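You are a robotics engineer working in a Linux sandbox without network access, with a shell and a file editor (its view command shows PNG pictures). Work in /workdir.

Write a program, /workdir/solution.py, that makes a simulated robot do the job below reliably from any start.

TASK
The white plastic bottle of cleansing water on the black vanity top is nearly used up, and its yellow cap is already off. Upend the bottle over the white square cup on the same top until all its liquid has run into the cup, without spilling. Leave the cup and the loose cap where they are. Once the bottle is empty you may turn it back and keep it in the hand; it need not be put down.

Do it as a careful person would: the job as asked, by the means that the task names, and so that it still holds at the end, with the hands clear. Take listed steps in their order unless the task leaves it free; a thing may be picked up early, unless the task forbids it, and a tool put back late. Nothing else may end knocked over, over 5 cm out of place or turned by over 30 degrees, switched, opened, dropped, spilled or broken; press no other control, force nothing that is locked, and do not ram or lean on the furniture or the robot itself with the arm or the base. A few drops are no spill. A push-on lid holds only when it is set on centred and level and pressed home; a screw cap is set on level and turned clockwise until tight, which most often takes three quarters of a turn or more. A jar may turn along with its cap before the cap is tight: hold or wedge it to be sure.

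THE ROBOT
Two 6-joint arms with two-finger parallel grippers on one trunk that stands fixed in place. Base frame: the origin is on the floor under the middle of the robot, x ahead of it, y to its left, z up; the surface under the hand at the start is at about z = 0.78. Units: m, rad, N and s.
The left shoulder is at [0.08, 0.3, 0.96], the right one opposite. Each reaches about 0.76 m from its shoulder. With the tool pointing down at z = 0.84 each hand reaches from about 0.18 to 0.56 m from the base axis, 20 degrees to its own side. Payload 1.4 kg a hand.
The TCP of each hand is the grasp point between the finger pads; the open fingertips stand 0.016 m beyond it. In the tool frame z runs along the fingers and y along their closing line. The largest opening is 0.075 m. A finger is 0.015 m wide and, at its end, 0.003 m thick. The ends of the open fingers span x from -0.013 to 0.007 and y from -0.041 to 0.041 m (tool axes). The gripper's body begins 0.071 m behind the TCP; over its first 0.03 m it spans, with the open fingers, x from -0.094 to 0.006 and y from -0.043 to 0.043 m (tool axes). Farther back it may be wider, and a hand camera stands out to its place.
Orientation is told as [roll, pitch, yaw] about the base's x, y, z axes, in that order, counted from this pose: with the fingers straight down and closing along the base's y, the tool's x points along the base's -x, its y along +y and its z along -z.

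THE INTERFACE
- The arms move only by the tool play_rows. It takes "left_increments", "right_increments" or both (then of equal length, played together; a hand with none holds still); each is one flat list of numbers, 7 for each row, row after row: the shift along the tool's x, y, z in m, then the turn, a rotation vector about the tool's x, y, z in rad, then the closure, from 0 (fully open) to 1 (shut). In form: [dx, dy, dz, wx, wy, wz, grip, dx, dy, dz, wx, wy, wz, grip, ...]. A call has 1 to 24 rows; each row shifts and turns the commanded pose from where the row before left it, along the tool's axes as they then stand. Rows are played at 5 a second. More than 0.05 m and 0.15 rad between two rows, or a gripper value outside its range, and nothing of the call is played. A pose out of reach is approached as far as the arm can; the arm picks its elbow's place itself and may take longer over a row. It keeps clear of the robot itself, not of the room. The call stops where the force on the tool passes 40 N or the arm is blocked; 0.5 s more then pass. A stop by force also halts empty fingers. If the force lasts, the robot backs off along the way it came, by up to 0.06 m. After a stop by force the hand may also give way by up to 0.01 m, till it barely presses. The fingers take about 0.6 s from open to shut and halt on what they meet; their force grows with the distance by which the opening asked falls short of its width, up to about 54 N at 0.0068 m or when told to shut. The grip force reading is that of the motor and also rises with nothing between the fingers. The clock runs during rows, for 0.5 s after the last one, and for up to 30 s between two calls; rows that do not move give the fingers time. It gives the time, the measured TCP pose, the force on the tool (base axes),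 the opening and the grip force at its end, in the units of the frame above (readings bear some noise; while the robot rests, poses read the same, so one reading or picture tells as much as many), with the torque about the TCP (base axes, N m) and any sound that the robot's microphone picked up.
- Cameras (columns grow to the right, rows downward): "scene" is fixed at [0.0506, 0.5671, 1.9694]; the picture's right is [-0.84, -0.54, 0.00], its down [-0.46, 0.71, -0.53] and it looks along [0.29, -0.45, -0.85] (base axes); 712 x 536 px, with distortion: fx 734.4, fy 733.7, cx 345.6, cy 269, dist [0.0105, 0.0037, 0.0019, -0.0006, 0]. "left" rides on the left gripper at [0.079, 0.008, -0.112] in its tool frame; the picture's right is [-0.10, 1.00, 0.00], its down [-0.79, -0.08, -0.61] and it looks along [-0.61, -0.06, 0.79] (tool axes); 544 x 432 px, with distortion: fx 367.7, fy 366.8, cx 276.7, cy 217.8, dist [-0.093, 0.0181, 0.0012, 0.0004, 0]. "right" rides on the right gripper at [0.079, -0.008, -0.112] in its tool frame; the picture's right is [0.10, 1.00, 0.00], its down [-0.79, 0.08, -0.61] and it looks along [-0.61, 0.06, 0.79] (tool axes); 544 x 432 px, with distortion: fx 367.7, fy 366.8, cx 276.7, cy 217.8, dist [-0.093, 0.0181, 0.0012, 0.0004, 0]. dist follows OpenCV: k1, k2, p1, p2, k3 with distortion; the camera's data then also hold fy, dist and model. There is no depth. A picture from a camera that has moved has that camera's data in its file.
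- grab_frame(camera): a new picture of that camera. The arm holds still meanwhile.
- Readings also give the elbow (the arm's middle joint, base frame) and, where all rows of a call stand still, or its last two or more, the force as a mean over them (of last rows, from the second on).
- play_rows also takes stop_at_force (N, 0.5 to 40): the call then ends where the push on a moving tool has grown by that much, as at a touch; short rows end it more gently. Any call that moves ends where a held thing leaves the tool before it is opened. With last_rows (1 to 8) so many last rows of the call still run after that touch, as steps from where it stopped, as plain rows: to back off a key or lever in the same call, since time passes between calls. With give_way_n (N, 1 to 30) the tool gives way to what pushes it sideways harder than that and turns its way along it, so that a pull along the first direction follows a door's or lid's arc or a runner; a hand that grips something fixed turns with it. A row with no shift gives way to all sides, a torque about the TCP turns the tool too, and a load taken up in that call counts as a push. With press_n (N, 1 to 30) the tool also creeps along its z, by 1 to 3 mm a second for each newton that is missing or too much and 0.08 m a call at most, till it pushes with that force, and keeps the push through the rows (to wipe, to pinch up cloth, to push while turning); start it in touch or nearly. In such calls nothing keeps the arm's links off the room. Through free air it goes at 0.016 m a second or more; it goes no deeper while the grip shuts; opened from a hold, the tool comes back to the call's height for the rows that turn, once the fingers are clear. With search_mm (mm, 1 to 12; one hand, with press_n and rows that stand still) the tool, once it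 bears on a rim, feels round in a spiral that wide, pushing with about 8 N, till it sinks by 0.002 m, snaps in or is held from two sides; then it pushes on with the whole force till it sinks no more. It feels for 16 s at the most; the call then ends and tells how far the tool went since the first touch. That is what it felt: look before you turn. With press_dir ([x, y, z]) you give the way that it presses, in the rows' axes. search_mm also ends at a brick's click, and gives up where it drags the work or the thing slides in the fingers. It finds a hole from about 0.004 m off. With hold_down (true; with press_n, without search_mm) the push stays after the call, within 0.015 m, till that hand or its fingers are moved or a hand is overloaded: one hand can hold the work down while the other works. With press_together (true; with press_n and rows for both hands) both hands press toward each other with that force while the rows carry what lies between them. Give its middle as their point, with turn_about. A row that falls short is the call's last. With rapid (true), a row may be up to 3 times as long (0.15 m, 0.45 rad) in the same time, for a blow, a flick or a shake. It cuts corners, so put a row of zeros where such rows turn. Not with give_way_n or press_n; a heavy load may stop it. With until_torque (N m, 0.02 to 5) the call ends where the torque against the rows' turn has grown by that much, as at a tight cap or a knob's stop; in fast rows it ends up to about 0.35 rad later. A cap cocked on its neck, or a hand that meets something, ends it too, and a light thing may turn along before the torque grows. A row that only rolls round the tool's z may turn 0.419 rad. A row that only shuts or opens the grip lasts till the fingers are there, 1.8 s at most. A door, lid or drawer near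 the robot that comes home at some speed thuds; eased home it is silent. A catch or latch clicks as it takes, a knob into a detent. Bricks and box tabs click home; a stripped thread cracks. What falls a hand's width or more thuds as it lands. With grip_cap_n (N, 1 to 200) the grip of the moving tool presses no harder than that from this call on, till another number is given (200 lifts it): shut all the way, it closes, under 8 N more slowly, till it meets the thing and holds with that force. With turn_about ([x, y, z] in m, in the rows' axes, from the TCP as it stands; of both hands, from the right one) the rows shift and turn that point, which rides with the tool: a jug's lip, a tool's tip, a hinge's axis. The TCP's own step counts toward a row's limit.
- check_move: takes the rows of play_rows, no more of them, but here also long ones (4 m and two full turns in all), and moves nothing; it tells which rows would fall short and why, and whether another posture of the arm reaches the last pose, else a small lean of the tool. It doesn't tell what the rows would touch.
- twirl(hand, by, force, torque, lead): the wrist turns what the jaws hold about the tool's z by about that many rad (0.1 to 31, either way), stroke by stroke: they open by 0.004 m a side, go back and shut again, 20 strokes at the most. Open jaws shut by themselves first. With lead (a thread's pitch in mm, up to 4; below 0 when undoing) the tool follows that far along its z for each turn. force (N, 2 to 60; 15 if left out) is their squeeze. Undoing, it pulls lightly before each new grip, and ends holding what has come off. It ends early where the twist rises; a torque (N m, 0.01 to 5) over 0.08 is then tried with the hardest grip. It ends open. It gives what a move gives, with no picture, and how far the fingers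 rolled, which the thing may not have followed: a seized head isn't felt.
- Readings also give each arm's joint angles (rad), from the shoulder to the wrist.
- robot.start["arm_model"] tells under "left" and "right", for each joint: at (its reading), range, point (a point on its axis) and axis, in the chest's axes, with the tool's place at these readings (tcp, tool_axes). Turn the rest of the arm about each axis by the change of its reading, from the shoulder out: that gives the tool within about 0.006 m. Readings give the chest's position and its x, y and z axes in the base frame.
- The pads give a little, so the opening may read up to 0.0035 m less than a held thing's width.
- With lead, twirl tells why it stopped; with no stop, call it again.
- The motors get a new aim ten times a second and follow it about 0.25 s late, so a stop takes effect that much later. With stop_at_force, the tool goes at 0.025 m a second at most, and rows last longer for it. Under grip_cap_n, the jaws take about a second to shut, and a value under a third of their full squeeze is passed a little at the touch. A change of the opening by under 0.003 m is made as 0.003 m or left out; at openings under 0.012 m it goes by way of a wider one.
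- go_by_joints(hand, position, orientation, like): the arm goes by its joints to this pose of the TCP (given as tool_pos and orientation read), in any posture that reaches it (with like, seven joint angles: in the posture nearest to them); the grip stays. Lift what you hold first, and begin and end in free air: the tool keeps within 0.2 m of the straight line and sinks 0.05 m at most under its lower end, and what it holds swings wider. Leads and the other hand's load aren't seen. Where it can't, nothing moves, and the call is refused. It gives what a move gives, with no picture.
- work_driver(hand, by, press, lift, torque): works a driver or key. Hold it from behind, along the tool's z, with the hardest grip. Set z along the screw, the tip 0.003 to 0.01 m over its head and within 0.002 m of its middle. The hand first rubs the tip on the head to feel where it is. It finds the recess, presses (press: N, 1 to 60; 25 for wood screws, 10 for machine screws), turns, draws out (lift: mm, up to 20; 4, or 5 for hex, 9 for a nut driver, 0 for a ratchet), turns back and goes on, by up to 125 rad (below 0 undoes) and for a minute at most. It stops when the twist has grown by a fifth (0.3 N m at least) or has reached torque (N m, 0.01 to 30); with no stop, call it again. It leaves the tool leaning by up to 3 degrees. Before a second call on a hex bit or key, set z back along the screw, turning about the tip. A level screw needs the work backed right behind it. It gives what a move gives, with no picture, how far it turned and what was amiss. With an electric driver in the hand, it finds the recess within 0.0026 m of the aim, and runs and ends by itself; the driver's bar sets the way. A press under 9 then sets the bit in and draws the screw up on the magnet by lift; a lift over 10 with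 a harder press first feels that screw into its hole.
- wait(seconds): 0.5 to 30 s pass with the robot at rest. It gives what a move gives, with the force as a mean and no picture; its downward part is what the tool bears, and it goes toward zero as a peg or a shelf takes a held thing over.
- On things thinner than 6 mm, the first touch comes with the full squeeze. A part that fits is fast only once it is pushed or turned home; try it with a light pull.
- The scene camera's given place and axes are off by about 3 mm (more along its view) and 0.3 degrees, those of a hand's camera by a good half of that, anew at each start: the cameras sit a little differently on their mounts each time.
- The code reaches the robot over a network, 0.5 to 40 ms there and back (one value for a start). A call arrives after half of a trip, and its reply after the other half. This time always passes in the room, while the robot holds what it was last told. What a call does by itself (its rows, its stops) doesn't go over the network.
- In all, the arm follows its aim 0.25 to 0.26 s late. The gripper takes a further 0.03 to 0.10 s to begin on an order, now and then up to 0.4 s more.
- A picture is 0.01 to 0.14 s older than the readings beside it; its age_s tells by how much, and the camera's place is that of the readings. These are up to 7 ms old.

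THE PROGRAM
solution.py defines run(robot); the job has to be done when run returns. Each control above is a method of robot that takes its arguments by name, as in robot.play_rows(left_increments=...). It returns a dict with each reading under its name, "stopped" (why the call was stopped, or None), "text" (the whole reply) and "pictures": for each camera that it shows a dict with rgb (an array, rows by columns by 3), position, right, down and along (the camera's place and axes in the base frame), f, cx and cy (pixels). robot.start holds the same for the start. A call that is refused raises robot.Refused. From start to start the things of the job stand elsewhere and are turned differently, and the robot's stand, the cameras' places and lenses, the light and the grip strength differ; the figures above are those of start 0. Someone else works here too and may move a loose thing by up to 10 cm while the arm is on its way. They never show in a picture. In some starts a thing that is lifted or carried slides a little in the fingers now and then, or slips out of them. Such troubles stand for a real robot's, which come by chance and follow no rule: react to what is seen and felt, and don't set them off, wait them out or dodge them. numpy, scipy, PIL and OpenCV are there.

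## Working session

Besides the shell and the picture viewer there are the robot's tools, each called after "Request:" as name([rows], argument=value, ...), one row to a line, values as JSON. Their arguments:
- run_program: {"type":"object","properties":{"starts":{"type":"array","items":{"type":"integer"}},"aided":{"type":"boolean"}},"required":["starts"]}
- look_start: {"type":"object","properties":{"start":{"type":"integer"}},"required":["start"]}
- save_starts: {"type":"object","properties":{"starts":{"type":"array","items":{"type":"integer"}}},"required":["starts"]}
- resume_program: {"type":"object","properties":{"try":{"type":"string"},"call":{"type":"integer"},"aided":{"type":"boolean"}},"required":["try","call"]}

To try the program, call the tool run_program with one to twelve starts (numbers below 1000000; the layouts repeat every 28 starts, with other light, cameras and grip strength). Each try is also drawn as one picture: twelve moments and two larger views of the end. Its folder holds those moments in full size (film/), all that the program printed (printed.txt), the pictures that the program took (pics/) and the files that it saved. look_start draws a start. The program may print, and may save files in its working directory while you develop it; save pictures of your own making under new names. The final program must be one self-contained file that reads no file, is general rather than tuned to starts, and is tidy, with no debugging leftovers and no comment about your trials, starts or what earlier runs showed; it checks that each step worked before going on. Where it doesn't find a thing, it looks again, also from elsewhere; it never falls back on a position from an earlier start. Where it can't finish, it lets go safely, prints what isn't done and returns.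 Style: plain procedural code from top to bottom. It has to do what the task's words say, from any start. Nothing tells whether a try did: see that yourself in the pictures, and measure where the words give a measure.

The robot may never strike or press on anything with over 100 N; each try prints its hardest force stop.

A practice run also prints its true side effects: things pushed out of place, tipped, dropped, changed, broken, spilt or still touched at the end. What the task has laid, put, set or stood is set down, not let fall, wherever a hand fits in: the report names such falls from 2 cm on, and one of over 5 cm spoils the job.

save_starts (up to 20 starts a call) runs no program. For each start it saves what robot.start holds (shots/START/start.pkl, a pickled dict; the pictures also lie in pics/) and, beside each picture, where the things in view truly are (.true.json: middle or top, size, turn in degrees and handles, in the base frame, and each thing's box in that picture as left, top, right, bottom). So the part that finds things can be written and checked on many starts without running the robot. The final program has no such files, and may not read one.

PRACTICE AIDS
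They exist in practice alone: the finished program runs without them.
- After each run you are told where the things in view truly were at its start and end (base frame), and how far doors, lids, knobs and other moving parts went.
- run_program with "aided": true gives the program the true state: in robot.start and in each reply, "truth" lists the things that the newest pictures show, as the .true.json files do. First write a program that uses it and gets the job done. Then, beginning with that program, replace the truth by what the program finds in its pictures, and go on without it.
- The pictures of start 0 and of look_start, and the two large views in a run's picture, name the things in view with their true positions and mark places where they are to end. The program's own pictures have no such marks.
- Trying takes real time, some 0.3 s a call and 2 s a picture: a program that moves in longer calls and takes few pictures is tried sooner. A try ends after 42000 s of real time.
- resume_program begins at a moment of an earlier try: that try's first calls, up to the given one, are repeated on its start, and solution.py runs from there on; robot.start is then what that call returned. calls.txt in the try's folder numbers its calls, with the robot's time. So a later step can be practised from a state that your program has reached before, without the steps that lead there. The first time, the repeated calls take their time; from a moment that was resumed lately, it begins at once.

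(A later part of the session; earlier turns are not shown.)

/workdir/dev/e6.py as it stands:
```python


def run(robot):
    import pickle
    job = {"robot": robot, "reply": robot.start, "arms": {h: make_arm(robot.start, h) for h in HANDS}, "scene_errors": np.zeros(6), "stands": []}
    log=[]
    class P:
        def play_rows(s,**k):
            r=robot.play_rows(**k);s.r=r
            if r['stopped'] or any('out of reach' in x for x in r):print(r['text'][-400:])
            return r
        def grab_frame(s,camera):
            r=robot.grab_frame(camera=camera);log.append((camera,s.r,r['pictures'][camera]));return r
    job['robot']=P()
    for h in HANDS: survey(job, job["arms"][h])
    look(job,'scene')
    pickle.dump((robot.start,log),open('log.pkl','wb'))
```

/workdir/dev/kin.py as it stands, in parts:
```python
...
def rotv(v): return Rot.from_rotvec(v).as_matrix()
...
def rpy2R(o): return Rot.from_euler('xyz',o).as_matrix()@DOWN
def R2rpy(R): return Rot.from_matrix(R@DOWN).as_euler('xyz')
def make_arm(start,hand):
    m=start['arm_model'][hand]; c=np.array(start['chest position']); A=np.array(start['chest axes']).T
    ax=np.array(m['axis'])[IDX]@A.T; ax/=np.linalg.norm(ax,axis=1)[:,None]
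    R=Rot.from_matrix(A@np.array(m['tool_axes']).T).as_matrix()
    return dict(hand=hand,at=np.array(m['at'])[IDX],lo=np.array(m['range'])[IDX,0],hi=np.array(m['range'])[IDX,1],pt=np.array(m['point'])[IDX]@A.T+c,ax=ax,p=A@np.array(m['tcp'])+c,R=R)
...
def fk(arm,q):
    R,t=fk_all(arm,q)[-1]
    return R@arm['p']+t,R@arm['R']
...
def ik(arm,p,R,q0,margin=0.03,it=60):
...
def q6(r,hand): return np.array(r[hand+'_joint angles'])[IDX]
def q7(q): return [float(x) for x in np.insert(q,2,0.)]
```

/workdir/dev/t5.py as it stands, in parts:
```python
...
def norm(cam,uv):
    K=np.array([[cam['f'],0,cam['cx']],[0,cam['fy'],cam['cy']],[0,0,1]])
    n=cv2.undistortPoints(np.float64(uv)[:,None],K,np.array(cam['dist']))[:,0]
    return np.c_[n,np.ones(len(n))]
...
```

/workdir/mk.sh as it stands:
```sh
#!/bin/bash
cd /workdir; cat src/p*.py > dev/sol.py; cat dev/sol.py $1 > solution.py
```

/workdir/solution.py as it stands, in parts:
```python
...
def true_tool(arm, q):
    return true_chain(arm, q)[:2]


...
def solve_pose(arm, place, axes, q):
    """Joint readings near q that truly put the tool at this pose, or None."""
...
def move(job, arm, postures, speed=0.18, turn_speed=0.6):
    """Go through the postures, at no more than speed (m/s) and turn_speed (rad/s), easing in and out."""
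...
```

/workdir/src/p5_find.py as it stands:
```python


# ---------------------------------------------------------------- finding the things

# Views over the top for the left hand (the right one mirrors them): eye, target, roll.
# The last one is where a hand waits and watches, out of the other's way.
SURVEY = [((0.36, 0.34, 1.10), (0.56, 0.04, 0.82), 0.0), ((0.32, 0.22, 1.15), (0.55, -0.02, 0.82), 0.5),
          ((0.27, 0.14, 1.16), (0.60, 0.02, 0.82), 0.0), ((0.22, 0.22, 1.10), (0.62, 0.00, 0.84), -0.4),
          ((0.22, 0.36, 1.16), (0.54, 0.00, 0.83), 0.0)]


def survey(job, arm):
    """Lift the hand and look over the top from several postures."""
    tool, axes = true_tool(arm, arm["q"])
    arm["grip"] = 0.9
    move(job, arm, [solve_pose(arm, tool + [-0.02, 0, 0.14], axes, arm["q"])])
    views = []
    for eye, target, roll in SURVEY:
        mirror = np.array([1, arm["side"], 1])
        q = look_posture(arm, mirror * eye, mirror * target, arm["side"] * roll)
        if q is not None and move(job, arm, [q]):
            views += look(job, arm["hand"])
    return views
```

Request:
run_program(starts=[0,1,4,6,12,16,20,22], aided=true)

```text
start 0: the program crashed; ended at 0 s after 0 calls; force stops 0; side effects: none; picture: runs/008_start0/film.png
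truly, at the start (base frame, m): micellar water bottle middle [0.531, -0.07, 0.846], turned -112.0 degrees; square cup middle [0.473, 0.081, 0.826], turned -72.0 degrees; wide vanity drawer middle [0.522, -0.307, 0.682], slid to 0.024 (shut 0.0, open 0.281); blush palette lid middle [0.454, -0.225, 0.662], turned to -0.0 degrees (shut 0.0, open 130.0); contour palette lid middle [0.463, -0.375, 0.662], turned to -0.0 degrees (shut 0.0, open 130.0); glass plate middle [0.607, -0.459, 0.782], turned -88.0 degrees; top vanity drawer middle [0.542, 0.032, 0.653], slid to 0.0 (shut 0.0, open 0.281); lid middle [0.69, -0.04, 0.789], turned -90.0 degrees; foundation cap middle [0.792, 0.158, 0.911], turned -90.0 degrees; foundation bottle middle [0.792, 0.158, 0.862], turned -90.0 degrees; mirror colour key middle [0.797, -0.42, 0.789], slid to -0.0 (shut 0.0, open 0.002); wedge perfume bottle middle [0.817, -0.232, 0.822], turned -90.0 degrees; cuticle oil cap middle [0.816, -0.191, 0.864], turned -90.0 degrees; cuticle oil bottle middle [0.816, -0.191, 0.834], turned -90.0 degrees; concealer tube cap middle [0.796, 0.106, 0.913], turned -90.0 degrees; serum cap middle [0.79, -0.089, 0.906], turned -90.0 degrees
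truly, at the end (base frame, m): micellar water bottle middle [0.531, -0.07, 0.846], turned -112.0 degrees; square cup middle [0.473, 0.081, 0.826], turned -72.0 degrees; wide vanity drawer middle [0.522, -0.307, 0.682], slid to 0.024 (shut 0.0, open 0.281); blush palette lid middle [0.454, -0.225, 0.662], turned to -0.0 degrees (shut 0.0, open 130.0); contour palette lid middle [0.463, -0.375, 0.662], turned to -0.0 degrees (shut 0.0, open 130.0); glass plate middle [0.607, -0.459, 0.782], turned -88.0 degrees; top vanity drawer middle [0.542, 0.032, 0.653], slid to 0.0 (shut 0.0, open 0.281); lid middle [0.69, -0.04, 0.789], turned -90.0 degrees; foundation cap middle [0.792, 0.158, 0.911], turned -90.0 degrees; foundation bottle middle [0.792, 0.158, 0.862], turned -90.0 degrees; mirror colour key middle [0.797, -0.42, 0.789], slid to -0.0 (shut 0.0, open 0.002); wedge perfume bottle middle [0.817, -0.232, 0.822], turned -90.0 degrees; cuticle oil cap middle [0.816, -0.191, 0.864], turned -90.0 degrees; cuticle oil bottle middle [0.816, -0.191, 0.834], turned -90.0 degrees; concealer tube cap middle [0.796, 0.106, 0.913], turned -90.0 degrees; serum cap middle [0.79, -0.089, 0.906], turned -90.0 degrees
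truly, parts that move: wide vanity drawer slides from 0 (shut) to 281 (open) mm: 24 at the start, 24 to 24 on the way, 24 at the end; blush palette lid turns from 0 (shut) to 130 (open) degrees: -0 at the start, -0 to -0 on the way, -0 at the end; contour palette lid turns from 0 (shut) to 130 (open) degrees: -0 at the start, -0 to -0 on the way, -0 at the end; top vanity drawer slides from 0 (shut) to 281 (open) mm: 0 at the start, 0 to 0 on the way, 0 at the end; mirror colour key slides from 0 (shut) to 2 (open) mm: -0 at the start, -0 to -0 on the way, -0 at the end
Traceback (most recent call last):
  File "solution.py", line 550, in run
    for h in HANDS: survey(job, job["arms"][h])
                    ~~~~~~^^^^^^^^^^^^^^^^^^^^^
  File "solution.py", line 528, in survey
    move(job, arm, [solve_pose(arm, tool + [-0.02, 0, 0.14], axes, arm["q"])])
    ~~~~^^^^^^^^^^^^^^^^^^^^^^^^^^^^^^^^^^^^^^^^^^^^^^^^^^^^^^^^^^^^^^^^^^^^^^
  File "solution.py", line 486, in move
    path = np.vstack([np.linspace(a, b, 8, endpoint=False) for a, b in zip(corners, corners[1:])] + [corners[-1]])
                      ~~~~~~~~~~~^^^^^^^^^^^^^^^^^^^^^^^^^
TypeError: unsupported operand type(s) for -: 'NoneType' and 'float'

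start 1: the program crashed; ended at 0 s after 0 calls; force stops 0; side effects: none; picture: runs/008_start1/film.png
truly, at the start (base frame, m): micellar water bottle middle [0.453, -0.162, 0.846], turned 126.0 degrees; square cup middle [0.458, 0.054, 0.826], turned 123.0 degrees; blush palette lid middle [0.454, -0.275, 0.662], turned to -0.0 degrees (shut 0.0, open 130.0); wide vanity drawer middle [0.522, -0.357, 0.682], slid to 0.024 (shut 0.0, open 0.281); contour palette lid middle [0.463, -0.425, 0.662], turned to -0.0 degrees (shut 0.0, open 130.0); glass plate middle [0.607, -0.509, 0.782], turned -88.0 degrees; lid middle [0.69, -0.09, 0.789], turned -90.0 degrees; top vanity drawer middle [0.542, -0.018, 0.653], slid to 0.0 (shut 0.0, open 0.281); foundation bottle middle [0.792, 0.108, 0.862], turned -90.0 degrees
truly, at the end (base frame, m): micellar water bottle middle [0.453, -0.162, 0.846], turned 126.0 degrees; square cup middle [0.458, 0.054, 0.826], turned 123.0 degrees; blush palette lid middle [0.454, -0.275, 0.662], turned to -0.0 degrees (shut 0.0, open 130.0); wide vanity drawer middle [0.522, -0.357, 0.682], slid to 0.024 (shut 0.0, open 0.281); contour palette lid middle [0.463, -0.425, 0.662], turned to -0.0 degrees (shut 0.0, open 130.0); glass plate middle [0.607, -0.509, 0.782], turned -88.0 degrees; lid middle [0.69, -0.09, 0.789], turned -90.0 degrees; top vanity drawer middle [0.542, -0.018, 0.653], slid to 0.0 (shut 0.0, open 0.281); foundation bottle middle [0.792, 0.108, 0.862], turned -90.0 degrees
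truly, parts that move: blush palette lid turns from 0 (shut) to 130 (open) degrees: -0 at the start, -0 to -0 on the way, -0 at the end; wide vanity drawer slides from 0 (shut) to 281 (open) mm: 24 at the start, 24 to 24 on the way, 24 at the end; contour palette lid turns from 0 (shut) to 130 (open) degrees: -0 at the start, -0 to -0 on the way, -0 at the end; top vanity drawer slides from 0 (shut) to 281 (open) mm: 0 at the start, 0 to 0 on the way, 0 at the end
Traceback (most recent call last):
  File "solution.py", line 550, in run
    for h in HANDS: survey(job, job["arms"][h])
                    ~~~~~~^^^^^^^^^^^^^^^^^^^^^
  File "solution.py", line 528, in survey
    move(job, arm, [solve_pose(arm, tool + [-0.02, 0, 0.14], axes, arm["q"])])
    ~~~~^^^^^^^^^^^^^^^^^^^^^^^^^^^^^^^^^^^^^^^^^^^^^^^^^^^^^^^^^^^^^^^^^^^^^^
  File "solution.py", line 486, in move
    path = np.vstack([np.linspace(a, b, 8, endpoint=False) for a, b in zip(corners, corners[1:])] + [corners[-1]])
                      ~~~~~~~~~~~^^^^^^^^^^^^^^^^^^^^^^^^^
TypeError: unsupported operand type(s) for -: 'NoneType' and 'float'

start 4: the program crashed; ended at 0 s after 0 calls; force stops 0; side effects: none; picture: runs/008_start4/film.png
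truly, at the start (base frame, m): micellar water bottle middle [0.672, -0.031, 0.846], turned -93.0 degrees; square cup middle [0.507, 0.03, 0.826], turned 90.0 degrees; contour palette lid middle [0.513, -0.325, 0.662], turned to -0.0 degrees (shut 0.0, open 130.0); wide vanity drawer middle [0.572, -0.257, 0.682], slid to 0.024 (shut 0.0, open 0.281); blush palette lid middle [0.504, -0.175, 0.662], turned to -0.0 degrees (shut 0.0, open 130.0); glass plate middle [0.657, -0.409, 0.782], turned -88.0 degrees; top vanity drawer middle [0.592, 0.082, 0.653], slid to 0.0 (shut 0.0, open 0.281); end vanity drawer middle [0.598, -0.624, 0.682], slid to 0.0 (shut 0.0, open 0.281)
truly, at the end (base frame, m): micellar water bottle middle [0.672, -0.031, 0.846], turned -93.0 degrees; square cup middle [0.507, 0.03, 0.826], turned 90.0 degrees; contour palette lid middle [0.513, -0.325, 0.662], turned to -0.0 degrees (shut 0.0, open 130.0); wide vanity drawer middle [0.572, -0.257, 0.682], slid to 0.024 (shut 0.0, open 0.281); blush palette lid middle [0.504, -0.175, 0.662], turned to -0.0 degrees (shut 0.0, open 130.0); glass plate middle [0.657, -0.409, 0.782], turned -88.0 degrees; top vanity drawer middle [0.592, 0.082, 0.653], slid to 0.0 (shut 0.0, open 0.281); end vanity drawer middle [0.598, -0.624, 0.682], slid to 0.0 (shut 0.0, open 0.281)
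truly, parts that move: contour palette lid turns from 0 (shut) to 130 (open) degrees: -0 at the start, -0 to -0 on the way, -0 at the end; wide vanity drawer slides from 0 (shut) to 281 (open) mm: 24 at the start, 24 to 24 on the way, 24 at the end; blush palette lid turns from 0 (shut) to 130 (open) degrees: -0 at the start, -0 to -0 on the way, -0 at the end; top vanity drawer slides from 0 (shut) to 281 (open) mm: 0 at the start, 0 to 0 on the way, 0 at the end; end vanity drawer slides from 0 (shut) to 281 (open) mm: 0 at the start, 0 to 0 on the way, 0 at the end
Traceback (most recent call last):
  File "solution.py", line 550, in run
    for h in HANDS: survey(job, job["arms"][h])
                    ~~~~~~^^^^^^^^^^^^^^^^^^^^^
  File "solution.py", line 528, in survey
    move(job, arm, [solve_pose(arm, tool + [-0.02, 0, 0.14], axes, arm["q"])])
    ~~~~^^^^^^^^^^^^^^^^^^^^^^^^^^^^^^^^^^^^^^^^^^^^^^^^^^^^^^^^^^^^^^^^^^^^^^
  File "solution.py", line 486, in move
    path = np.vstack([np.linspace(a, b, 8, endpoint=False) for a, b in zip(corners, corners[1:])] + [corners[-1]])
                      ~~~~~~~~~~~^^^^^^^^^^^^^^^^^^^^^^^^^
TypeError: unsupported operand type(s) for -: 'NoneType' and 'float'

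start 6: the program crashed; ended at 0 s after 0 calls; force stops 0; side effects: none; picture: runs/008_start6/film.png
truly, at the start (base frame, m): micellar water bottle middle [0.653, -0.097, 0.846], turned -179.0 degrees; square cup middle [0.435, -0.031, 0.826], turned -89.0 degrees; wide vanity drawer middle [0.522, -0.307, 0.682], slid to 0.024 (shut 0.0, open 0.281); contour palette lid middle [0.463, -0.375, 0.662], turned to -0.0 degrees (shut 0.0, open 130.0); blush palette lid middle [0.454, -0.225, 0.662], turned to -0.0 degrees (shut 0.0, open 130.0); glass plate middle [0.607, -0.459, 0.782], turned -88.0 degrees; top vanity drawer middle [0.542, 0.032, 0.653], slid to 0.0 (shut 0.0, open 0.281); lid middle [0.69, -0.04, 0.789], turned -90.0 degrees; foundation cap middle [0.792, 0.158, 0.911], turned -90.0 degrees; foundation bottle middle [0.792, 0.158, 0.862], turned -90.0 degrees; wedge perfume bottle middle [0.817, -0.232, 0.822], turned -90.0 degrees; cuticle oil cap middle [0.816, -0.191, 0.864], turned -90.0 degrees; cuticle oil bottle middle [0.816, -0.191, 0.834], turned -90.0 degrees; water jug middle [0.51, 0.71, 0.83], turned -70.0 degrees; concealer tube cap middle [0.796, 0.106, 0.913], turned -90.0 degrees; end vanity drawer middle [0.548, -0.674, 0.682], slid to 0.0 (shut 0.0, open 0.281)
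truly, at the end (base frame, m): micellar water bottle middle [0.653, -0.097, 0.846], turned -179.0 degrees; square cup middle [0.435, -0.031, 0.826], turned -89.0 degrees; wide vanity drawer middle [0.522, -0.307, 0.682], slid to 0.024 (shut 0.0, open 0.281); contour palette lid middle [0.463, -0.375, 0.662], turned to -0.0 degrees (shut 0.0, open 130.0); blush palette lid middle [0.454, -0.225, 0.662], turned to -0.0 degrees (shut 0.0, open 130.0); glass plate middle [0.607, -0.459, 0.782], turned -88.0 degrees; top vanity drawer middle [0.542, 0.032, 0.653], slid to 0.0 (shut 0.0, open 0.281); lid middle [0.69, -0.04, 0.789], turned -90.0 degrees; foundation cap middle [0.792, 0.158, 0.911], turned -90.0 degrees; foundation bottle middle [0.792, 0.158, 0.862], turned -90.0 degrees; wedge perfume bottle middle [0.817, -0.232, 0.822], turned -90.0 degrees; cuticle oil cap middle [0.816, -0.191, 0.864], turned -90.0 degrees; cuticle oil bottle middle [0.816, -0.191, 0.834], turned -90.0 degrees; water jug middle [0.51, 0.71, 0.83], turned -70.0 degrees; concealer tube cap middle [0.796, 0.106, 0.913], turned -90.0 degrees; end vanity drawer middle [0.548, -0.674, 0.682], slid to 0.0 (shut 0.0, open 0.281)
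truly, parts that move: wide vanity drawer slides from 0 (shut) to 281 (open) mm: 24 at the start, 24 to 24 on the way, 24 at the end; contour palette lid turns from 0 (shut) to 130 (open) degrees: -0 at the start, -0 to -0 on the way, -0 at the end; blush palette lid turns from 0 (shut) to 130 (open) degrees: -0 at the start, -0 to -0 on the way, -0 at the end; top vanity drawer slides from 0 (shut) to 281 (open) mm: 0 at the start, 0 to 0 on the way, 0 at the end; end vanity drawer slides from 0 (shut) to 281 (open) mm: 0 at the start, 0 to 0 on the way, 0 at the end
Traceback (most recent call last):
  File "solution.py", line 550, in run
    for h in HANDS: survey(job, job["arms"][h])
                    ~~~~~~^^^^^^^^^^^^^^^^^^^^^
  File "solution.py", line 528, in survey
    move(job, arm, [solve_pose(arm, tool + [-0.02, 0, 0.14], axes, arm["q"])])
    ~~~~^^^^^^^^^^^^^^^^^^^^^^^^^^^^^^^^^^^^^^^^^^^^^^^^^^^^^^^^^^^^^^^^^^^^^^
  File "solution.py", line 486, in move
    path = np.vstack([np.linspace(a, b, 8, endpoint=False) for a, b in zip(corners, corners[1:])] + [corners[-1]])
                      ~~~~~~~~~~~^^^^^^^^^^^^^^^^^^^^^^^^^
TypeError: unsupported operand type(s) for -: 'NoneType' and 'float'

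start 12: the program crashed; ended at 0 s after 0 calls; force stops 0; side effects: none; picture: runs/008_start12/film.png
truly, at the start (base frame, m): micellar water bottle middle [0.506, -0.037, 0.846], turned 147.0 degrees; square cup middle [0.607, -0.052, 0.826], turned -157.0 degrees; wide vanity drawer middle [0.522, -0.307, 0.682], slid to 0.024 (shut 0.0, open 0.281); blush palette lid middle [0.454, -0.225, 0.662], turned to -0.0 degrees (shut 0.0, open 130.0); contour palette lid middle [0.463, -0.375, 0.662], turned to -0.0 degrees (shut 0.0, open 130.0); glass plate middle [0.607, -0.459, 0.782], turned -88.0 degrees; top vanity drawer middle [0.542, 0.032, 0.653], slid to 0.0 (shut 0.0, open 0.281); lid middle [0.69, -0.04, 0.789], turned -90.0 degrees; foundation cap middle [0.792, 0.158, 0.911], turned -90.0 degrees; foundation bottle middle [0.792, 0.158, 0.862], turned -90.0 degrees; wedge perfume bottle middle [0.817, -0.232, 0.822], turned -90.0 degrees; cuticle oil cap middle [0.816, -0.191, 0.864], turned -90.0 degrees; cuticle oil bottle middle [0.816, -0.191, 0.834], turned -90.0 degrees; concealer tube cap middle [0.796, 0.106, 0.913], turned -90.0 degrees; serum cap middle [0.79, -0.089, 0.906], turned -90.0 degrees; serum bottle middle [0.79, -0.089, 0.857], turned -90.0 degrees
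truly, at the end (base frame, m): micellar water bottle middle [0.506, -0.037, 0.846], turned 147.0 degrees; square cup middle [0.607, -0.052, 0.826], turned -157.0 degrees; wide vanity drawer middle [0.522, -0.307, 0.682], slid to 0.024 (shut 0.0, open 0.281); blush palette lid middle [0.454, -0.225, 0.662], turned to -0.0 degrees (shut 0.0, open 130.0); contour palette lid middle [0.463, -0.375, 0.662], turned to -0.0 degrees (shut 0.0, open 130.0); glass plate middle [0.607, -0.459, 0.782], turned -88.0 degrees; top vanity drawer middle [0.542, 0.032, 0.653], slid to 0.0 (shut 0.0, open 0.281); lid middle [0.69, -0.04, 0.789], turned -90.0 degrees; foundation cap middle [0.792, 0.158, 0.911], turned -90.0 degrees; foundation bottle middle [0.792, 0.158, 0.862], turned -90.0 degrees; wedge perfume bottle middle [0.817, -0.232, 0.822], turned -90.0 degrees; cuticle oil cap middle [0.816, -0.191, 0.864], turned -90.0 degrees; cuticle oil bottle middle [0.816, -0.191, 0.834], turned -90.0 degrees; concealer tube cap middle [0.796, 0.106, 0.913], turned -90.0 degrees; serum cap middle [0.79, -0.089, 0.906], turned -90.0 degrees; serum bottle middle [0.79, -0.089, 0.857], turned -90.0 degrees
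truly, parts that move: wide vanity drawer slides from 0 (shut) to 281 (open) mm: 24 at the start, 24 to 24 on the way, 24 at the end; blush palette lid turns from 0 (shut) to 130 (open) degrees: -0 at the start, -0 to -0 on the way, -0 at the end; contour palette lid turns from 0 (shut) to 130 (open) degrees: -0 at the start, -0 to -0 on the way, -0 at the end; top vanity drawer slides from 0 (shut) to 281 (open) mm: 0 at the start, 0 to 0 on the way, 0 at the end
Traceback (most recent call last):
  File "solution.py", line 550, in run
    for h in HANDS: survey(job, job["arms"][h])
                    ~~~~~~^^^^^^^^^^^^^^^^^^^^^
  File "solution.py", line 528, in survey
    move(job, arm, [solve_pose(arm, tool + [-0.02, 0, 0.14], axes, arm["q"])])
    ~~~~^^^^^^^^^^^^^^^^^^^^^^^^^^^^^^^^^^^^^^^^^^^^^^^^^^^^^^^^^^^^^^^^^^^^^^
  File "solution.py", line 486, in move
    path = np.vstack([np.linspace(a, b, 8, endpoint=False) for a, b in zip(corners, corners[1:])] + [corners[-1]])
                      ~~~~~~~~~~~^^^^^^^^^^^^^^^^^^^^^^^^^
TypeError: unsupported operand type(s) for -: 'NoneType' and 'float'

start 16: the program crashed; ended at 0 s after 0 calls; force stops 0; side effects: none; picture: runs/008_start16/film.png
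truly, at the start (base frame, m): micellar water bottle middle [0.618, 0.081, 0.846], turned -77.0 degrees; square cup middle [0.531, 0.03, 0.826], turned -166.0 degrees; glass plate middle [0.557, -0.409, 0.782], turned -88.0 degrees; wide vanity drawer middle [0.472, -0.257, 0.682], slid to 0.024 (shut 0.0, open 0.281); contour palette lid middle [0.413, -0.325, 0.662], turned to -0.0 degrees (shut 0.0, open 130.0); contour palette middle [0.413, -0.325, 0.653], turned -99.0 degrees; blush palette lid middle [0.404, -0.175, 0.662], turned to -0.0 degrees (shut 0.0, open 130.0); blush palette middle [0.404, -0.175, 0.653], turned -84.0 degrees; top vanity drawer middle [0.492, 0.082, 0.653], slid to 0.0 (shut 0.0, open 0.281); foundation cap middle [0.742, 0.208, 0.911], turned -90.0 degrees; foundation bottle middle [0.742, 0.208, 0.862], turned -90.0 degrees; lid middle [0.64, 0.01, 0.789], turned -90.0 degrees; end vanity drawer middle [0.498, -0.624, 0.682], slid to 0.0 (shut 0.0, open 0.281); concealer tube middle [0.746, 0.126, 0.866], turned -90.0 degrees; wedge perfume bottle middle [0.767, -0.182, 0.822], turned -90.0 degrees; cuticle oil cap middle [0.766, -0.141, 0.864], turned -90.0 degrees
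truly, at the end (base frame, m): micellar water bottle middle [0.618, 0.081, 0.846], turned -77.0 degrees; square cup middle [0.531, 0.03, 0.826], turned -166.0 degrees; glass plate middle [0.557, -0.409, 0.782], turned -88.0 degrees; wide vanity drawer middle [0.472, -0.257, 0.682], slid to 0.024 (shut 0.0, open 0.281); contour palette lid middle [0.413, -0.325, 0.662], turned to -0.0 degrees (shut 0.0, open 130.0); contour palette middle [0.413, -0.325, 0.653], turned -99.0 degrees; blush palette lid middle [0.404, -0.175, 0.662], turned to -0.0 degrees (shut 0.0, open 130.0); blush palette middle [0.404, -0.175, 0.653], turned -84.0 degrees; top vanity drawer middle [0.492, 0.082, 0.653], slid to 0.0 (shut 0.0, open 0.281); foundation cap middle [0.742, 0.208, 0.911], turned -90.0 degrees; foundation bottle middle [0.742, 0.208, 0.862], turned -90.0 degrees; lid middle [0.64, 0.01, 0.789], turned -90.0 degrees; end vanity drawer middle [0.498, -0.624, 0.682], slid to 0.0 (shut 0.0, open 0.281); concealer tube middle [0.746, 0.126, 0.866], turned -90.0 degrees; wedge perfume bottle middle [0.767, -0.182, 0.822], turned -90.0 degrees; cuticle oil cap middle [0.766, -0.141, 0.864], turned -90.0 degrees
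truly, parts that move: wide vanity drawer slides from 0 (shut) to 281 (open) mm: 24 at the start, 24 to 24 on the way, 24 at the end; contour palette lid turns from 0 (shut) to 130 (open) degrees: -0 at the start, -0 to -0 on the way, -0 at the end; blush palette lid turns from 0 (shut) to 130 (open) degrees: -0 at the start, -0 to -0 on the way, -0 at the end; top vanity drawer slides from 0 (shut) to 281 (open) mm: 0 at the start, 0 to 0 on the way, 0 at the end; end vanity drawer slides from 0 (shut) to 281 (open) mm: 0 at the start, 0 to 0 on the way, 0 at the end
Traceback (most recent call last):
  File "solution.py", line 550, in run
    for h in HANDS: survey(job, job["arms"][h])
                    ~~~~~~^^^^^^^^^^^^^^^^^^^^^
  File "solution.py", line 528, in survey
    move(job, arm, [solve_pose(arm, tool + [-0.02, 0, 0.14], axes, arm["q"])])
    ~~~~^^^^^^^^^^^^^^^^^^^^^^^^^^^^^^^^^^^^^^^^^^^^^^^^^^^^^^^^^^^^^^^^^^^^^^
  File "solution.py", line 486, in move
    path = np.vstack([np.linspace(a, b, 8, endpoint=False) for a, b in zip(corners, corners[1:])] + [corners[-1]])
                      ~~~~~~~~~~~^^^^^^^^^^^^^^^^^^^^^^^^^
TypeError: unsupported operand type(s) for -: 'NoneType' and 'float'

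start 20: the program crashed; ended at 0 s after 0 calls; force stops 0; side effects: none; picture: runs/008_start20/film.png
truly, at the start (base frame, m): micellar water bottle middle [0.388, -0.067, 0.846], turned 171.0 degrees; square cup middle [0.595, 0.12, 0.826], turned -90.0 degrees; wide vanity drawer middle [0.472, -0.307, 0.682], slid to 0.024 (shut 0.0, open 0.281); contour palette lid middle [0.413, -0.375, 0.662], turned to -0.0 degrees (shut 0.0, open 130.0); blush palette lid middle [0.404, -0.225, 0.662], turned to -0.0 degrees (shut 0.0, open 130.0); contour palette middle [0.413, -0.375, 0.653], turned -99.0 degrees; blush palette middle [0.404, -0.225, 0.653], turned -84.0 degrees; glass plate middle [0.557, -0.459, 0.782], turned -88.0 degrees; top vanity drawer middle [0.492, 0.032, 0.653], slid to 0.0 (shut 0.0, open 0.281); foundation cap middle [0.742, 0.158, 0.911], turned -90.0 degrees; foundation bottle middle [0.742, 0.158, 0.862], turned -90.0 degrees; wedge perfume bottle middle [0.767, -0.232, 0.822], turned -90.0 degrees; cuticle oil cap middle [0.766, -0.191, 0.864], turned -90.0 degrees; cuticle oil bottle middle [0.766, -0.191, 0.834], turned -90.0 degrees; concealer tube cap middle [0.746, 0.106, 0.913], turned -90.0 degrees; serum cap middle [0.74, -0.089, 0.906], turned -90.0 degrees
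truly, at the end (base frame, m): micellar water bottle middle [0.388, -0.067, 0.846], turned 171.0 degrees; square cup middle [0.595, 0.12, 0.826], turned -90.0 degrees; wide vanity drawer middle [0.472, -0.307, 0.682], slid to 0.024 (shut 0.0, open 0.281); contour palette lid middle [0.413, -0.375, 0.662], turned to -0.0 degrees (shut 0.0, open 130.0); blush palette lid middle [0.404, -0.225, 0.662], turned to -0.0 degrees (shut 0.0, open 130.0); contour palette middle [0.413, -0.375, 0.653], turned -99.0 degrees; blush palette middle [0.404, -0.225, 0.653], turned -84.0 degrees; glass plate middle [0.557, -0.459, 0.782], turned -88.0 degrees; top vanity drawer middle [0.492, 0.032, 0.653], slid to 0.0 (shut 0.0, open 0.281); foundation cap middle [0.742, 0.158, 0.911], turned -90.0 degrees; foundation bottle middle [0.742, 0.158, 0.862], turned -90.0 degrees; wedge perfume bottle middle [0.767, -0.232, 0.822], turned -90.0 degrees; cuticle oil cap middle [0.766, -0.191, 0.864], turned -90.0 degrees; cuticle oil bottle middle [0.766, -0.191, 0.834], turned -90.0 degrees; concealer tube cap middle [0.746, 0.106, 0.913], turned -90.0 degrees; serum cap middle [0.74, -0.089, 0.906], turned -90.0 degrees
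truly, parts that move: wide vanity drawer slides from 0 (shut) to 281 (open) mm: 24 at the start, 24 to 24 on the way, 24 at the end; contour palette lid turns from 0 (shut) to 130 (open) degrees: -0 at the start, -0 to -0 on the way, -0 at the end; blush palette lid turns from 0 (shut) to 130 (open) degrees: -0 at the start, -0 to -0 on the way, -0 at the end; top vanity drawer slides from 0 (shut) to 281 (open) mm: 0 at the start, 0 to 0 on the way, 0 at the end
Traceback (most recent call last):
  File "solution.py", line 550, in run
    for h in HANDS: survey(job, job["arms"][h])
                    ~~~~~~^^^^^^^^^^^^^^^^^^^^^
  File "solution.py", line 528, in survey
    move(job, arm, [solve_pose(arm, tool + [-0.02, 0, 0.14], axes, arm["q"])])
    ~~~~^^^^^^^^^^^^^^^^^^^^^^^^^^^^^^^^^^^^^^^^^^^^^^^^^^^^^^^^^^^^^^^^^^^^^^
  File "solution.py", line 486, in move
    path = np.vstack([np.linspace(a, b, 8, endpoint=False) for a, b in zip(corners, corners[1:])] + [corners[-1]])
                      ~~~~~~~~~~~^^^^^^^^^^^^^^^^^^^^^^^^^
TypeError: unsupported operand type(s) for -: 'NoneType' and 'float'

start 22: the program crashed; ended at 0 s after 0 calls; force stops 0; side effects: none; picture: runs/008_start22/film.png
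truly, at the start (base frame, m): micellar water bottle middle [0.42, -0.105, 0.846], turned -173.0 degrees; square cup middle [0.405, 0.135, 0.826], turned -23.0 degrees; wide vanity drawer middle [0.472, -0.307, 0.682], slid to 0.024 (shut 0.0, open 0.281); contour palette lid middle [0.413, -0.375, 0.662], turned to -0.0 degrees (shut 0.0, open 130.0); blush palette lid middle [0.404, -0.225, 0.662], turned to -0.0 degrees (shut 0.0, open 130.0); contour palette middle [0.413, -0.375, 0.653], turned -99.0 degrees; blush palette middle [0.404, -0.225, 0.653], turned -84.0 degrees; glass plate middle [0.557, -0.459, 0.782], turned -88.0 degrees; lid middle [0.64, -0.04, 0.789], turned -90.0 degrees; top vanity drawer middle [0.492, 0.032, 0.653], slid to 0.0 (shut 0.0, open 0.281); foundation cap middle [0.742, 0.158, 0.911], turned -90.0 degrees; foundation bottle middle [0.742, 0.158, 0.862], turned -90.0 degrees; wedge perfume bottle middle [0.767, -0.232, 0.822], turned -90.0 degrees; cuticle oil cap middle [0.766, -0.191, 0.864], turned -90.0 degrees; cuticle oil bottle middle [0.766, -0.191, 0.834], turned -90.0 degrees; concealer tube cap middle [0.746, 0.106, 0.913], turned -90.0 degrees
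truly, at the end (base frame, m): micellar water bottle middle [0.42, -0.105, 0.846], turned -173.0 degrees; square cup middle [0.405, 0.135, 0.826], turned -23.0 degrees; wide vanity drawer middle [0.472, -0.307, 0.682], slid to 0.024 (shut 0.0, open 0.281); contour palette lid middle [0.413, -0.375, 0.662], turned to -0.0 degrees (shut 0.0, open 130.0); blush palette lid middle [0.404, -0.225, 0.662], turned to -0.0 degrees (shut 0.0, open 130.0); contour palette middle [0.413, -0.375, 0.653], turned -99.0 degrees; blush palette middle [0.404, -0.225, 0.653], turned -84.0 degrees; glass plate middle [0.557, -0.459, 0.782], turned -88.0 degrees; lid middle [0.64, -0.04, 0.789], turned -90.0 degrees; top vanity drawer middle [0.492, 0.032, 0.653], slid to 0.0 (shut 0.0, open 0.281); foundation cap middle [0.742, 0.158, 0.911], turned -90.0 degrees; foundation bottle middle [0.742, 0.158, 0.862], turned -90.0 degrees; wedge perfume bottle middle [0.767, -0.232, 0.822], turned -90.0 degrees; cuticle oil cap middle [0.766, -0.191, 0.864], turned -90.0 degrees; cuticle oil bottle middle [0.766, -0.191, 0.834], turned -90.0 degrees; concealer tube cap middle [0.746, 0.106, 0.913], turned -90.0 degrees
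truly, parts that move: wide vanity drawer slides from 0 (shut) to 281 (open) mm: 24 at the start, 24 to 24 on the way, 24 at the end; contour palette lid turns from 0 (shut) to 130 (open) degrees: -0 at the start, -0 to -0 on the way, -0 at the end; blush palette lid turns from 0 (shut) to 130 (open) degrees: -0 at the start, -0 to -0 on the way, -0 at the end; top vanity drawer slides from 0 (shut) to 281 (open) mm: 0 at the start, 0 to 0 on the way, 0 at the end
Traceback (most recent call last):
  File "solution.py", line 550, in run
    for h in HANDS: survey(job, job["arms"][h])
                    ~~~~~~^^^^^^^^^^^^^^^^^^^^^
  File "solution.py", line 528, in survey
    move(job, arm, [solve_pose(arm, tool + [-0.02, 0, 0.14], axes, arm["q"])])
    ~~~~^^^^^^^^^^^^^^^^^^^^^^^^^^^^^^^^^^^^^^^^^^^^^^^^^^^^^^^^^^^^^^^^^^^^^^
  File "solution.py", line 486, in move
    path = np.vstack([np.linspace(a, b, 8, endpoint=False) for a, b in zip(corners, corners[1:])] + [corners[-1]])
                      ~~~~~~~~~~~^^^^^^^^^^^^^^^^^^^^^^^^^
TypeError: unsupported operand type(s) for -: 'NoneType' and 'float'
```

```bash
cd /workdir; python3 - <<'E'
s=open('src/p5_find.py').read()
s=s.replace('''    """Lift the hand and look over the top from several postures."""
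    tool, axes = true_tool(arm, arm["q"])
    arm["grip"] = 0.9
    move(job, arm, [solve_pose(arm, tool + [-0.02, 0, 0.14], axes, arm["q"])])
''','''    """Look over the top from several postures."""
    arm["grip"] = 0.9
''')
open('src/p5_find.py','w').write(s)
E
cat > dev/mock.py <<'E'
import pickle,numpy as np,sys
sys.path.insert(0,'/workdir/dev')
import kin
from scipy.spatial.transform import Rotation as Rot
class Mock:
    class Refused(Exception):pass
    def __init__(s,n):
        s.start=pickle.load(open(f'/workdir/shots/{n}/start.pkl','rb'));s.r=dict(s.start);s.t=0;s.A={};s.q={};s.cmd={};s.path=[]
        for h in('left','right'):
            s.A[h]=kin.make_arm(s.start,h);s.q[h]=kin.q6(s.start,h);s.cmd[h]=(np.array(s.start[h+'_tool_pos']),kin.rpy2R(s.start[h+'_orientation']))
    def play_rows(s,**k):
        for h in('left','right'):
            if h+'_increments' not in k:continue
            rows=np.array(k[h+'_increments']).reshape(-1,7);assert 1<=len(rows)<=24
            for r in rows:
                assert np.linalg.norm(r[:3])<=.05 and np.linalg.norm(r[3:6])<=.15,r
                p,R=s.cmd[h];s.cmd[h]=(p+R@r[:3],R@kin.rotv(r[3:6]));s.q[h],e=kin.ik(s.A[h],*s.cmd[h],s.q[h],margin=0.0)
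                if e>2e-3:print('MOCK short',e,s.q[h])
                s.path.append((h,s.q[h]))
            s.t+=len(rows)/5+.5
            p,R=kin.fk(s.A[h],s.q[h]);s.r={**s.r,h+'_tool_pos':p,h+'_orientation':kin.R2rpy(R),h+'_joint angles':kin.q7(s.q[h]),h+'_gripper_width':.075*(1-rows[-1,6]),'time':s.t,'stopped':None}
        return s.r
    def wait(s,seconds):s.t+=seconds;s.r={**s.r,'time':s.t};return s.r
    def grab_frame(s,camera):return {'pictures':s.start['pictures'],'stopped':None}
if __name__=='__main__':
    import runpy,os;os.chdir('/tmp')
    m=Mock(int(sys.argv[1]));runpy.run_path('/workdir/solution.py')['run'](m);print('time',m.t)
    for h,q in m.path[:12]:print(h,kin.fk(m.A[h],q)[0].round(3))
E
./mk.sh dev/e6.py; python3 dev/mock.py 0
```

```text
time 23.4
left [0.403 0.295 0.906]
left [0.408 0.289 0.92 ]
left [0.412 0.283 0.934]
left [0.416 0.277 0.948]
left [0.42  0.271 0.962]
left [0.423 0.265 0.977]
left [0.425 0.258 0.991]
left [0.427 0.252 1.006]
left [0.428 0.246 1.021]
left [0.429 0.239 1.036]
left [0.429 0.236 1.042]
left [0.429 0.236 1.042]
```

Request:
run_program(starts=[0], aided=true)

```text
start 0: the program ran to its end; ended at 24 s after 21 calls; force stops 0; side effects: none; picture: runs/009_start0/film.png
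truly, at the start (base frame, m): micellar water bottle middle [0.531, -0.07, 0.846], turned -112.0 degrees; square cup middle [0.473, 0.081, 0.826], turned -72.0 degrees; wide vanity drawer middle [0.522, -0.307, 0.682], slid to 0.024 (shut 0.0, open 0.281); blush palette lid middle [0.454, -0.225, 0.662], turned to -0.0 degrees (shut 0.0, open 130.0); contour palette lid middle [0.463, -0.375, 0.662], turned to -0.0 degrees (shut 0.0, open 130.0); glass plate middle [0.607, -0.459, 0.782], turned -88.0 degrees; top vanity drawer middle [0.542, 0.032, 0.653], slid to 0.0 (shut 0.0, open 0.281); lid middle [0.69, -0.04, 0.789], turned -90.0 degrees; foundation cap middle [0.792, 0.158, 0.911], turned -90.0 degrees; foundation bottle middle [0.792, 0.158, 0.862], turned -90.0 degrees; mirror colour key middle [0.797, -0.42, 0.789], slid to -0.0 (shut 0.0, open 0.002); wedge perfume bottle middle [0.817, -0.232, 0.822], turned -90.0 degrees; cuticle oil cap middle [0.816, -0.191, 0.864], turned -90.0 degrees; cuticle oil bottle middle [0.816, -0.191, 0.834], turned -90.0 degrees; concealer tube cap middle [0.796, 0.106, 0.913], turned -90.0 degrees; serum cap middle [0.79, -0.089, 0.906], turned -90.0 degrees
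truly, at the end (base frame, m): micellar water bottle middle [0.531, -0.07, 0.846], turned -112.0 degrees; square cup middle [0.473, 0.081, 0.826], turned -72.0 degrees
truly, parts that move: wide vanity drawer slides from 0 (shut) to 281 (open) mm: 24 at the start, 24 to 24 on the way, 24 at the end; blush palette lid turns from 0 (shut) to 130 (open) degrees: -0 at the start, -0 to -0 on the way, -0 at the end; contour palette lid turns from 0 (shut) to 130 (open) degrees: -0 at the start, -0 to -0 on the way, -0 at the end; top vanity drawer slides from 0 (shut) to 281 (open) mm: 0 at the start, 0 to 0 on the way, 0 at the end; mirror colour key slides from 0 (shut) to 2 (open) mm: -0 at the start, -0 to -0 on the way, -0 at the end; mirror power key slides from 0 (shut) to 2 (open) mm: -0 at the start, -0 to -0 on the way, -0 at the end; trinket box lid turns from 0 (shut) to 95 (open) degrees: -0 at the start, -0 to -0 on the way, -0 at the end
```

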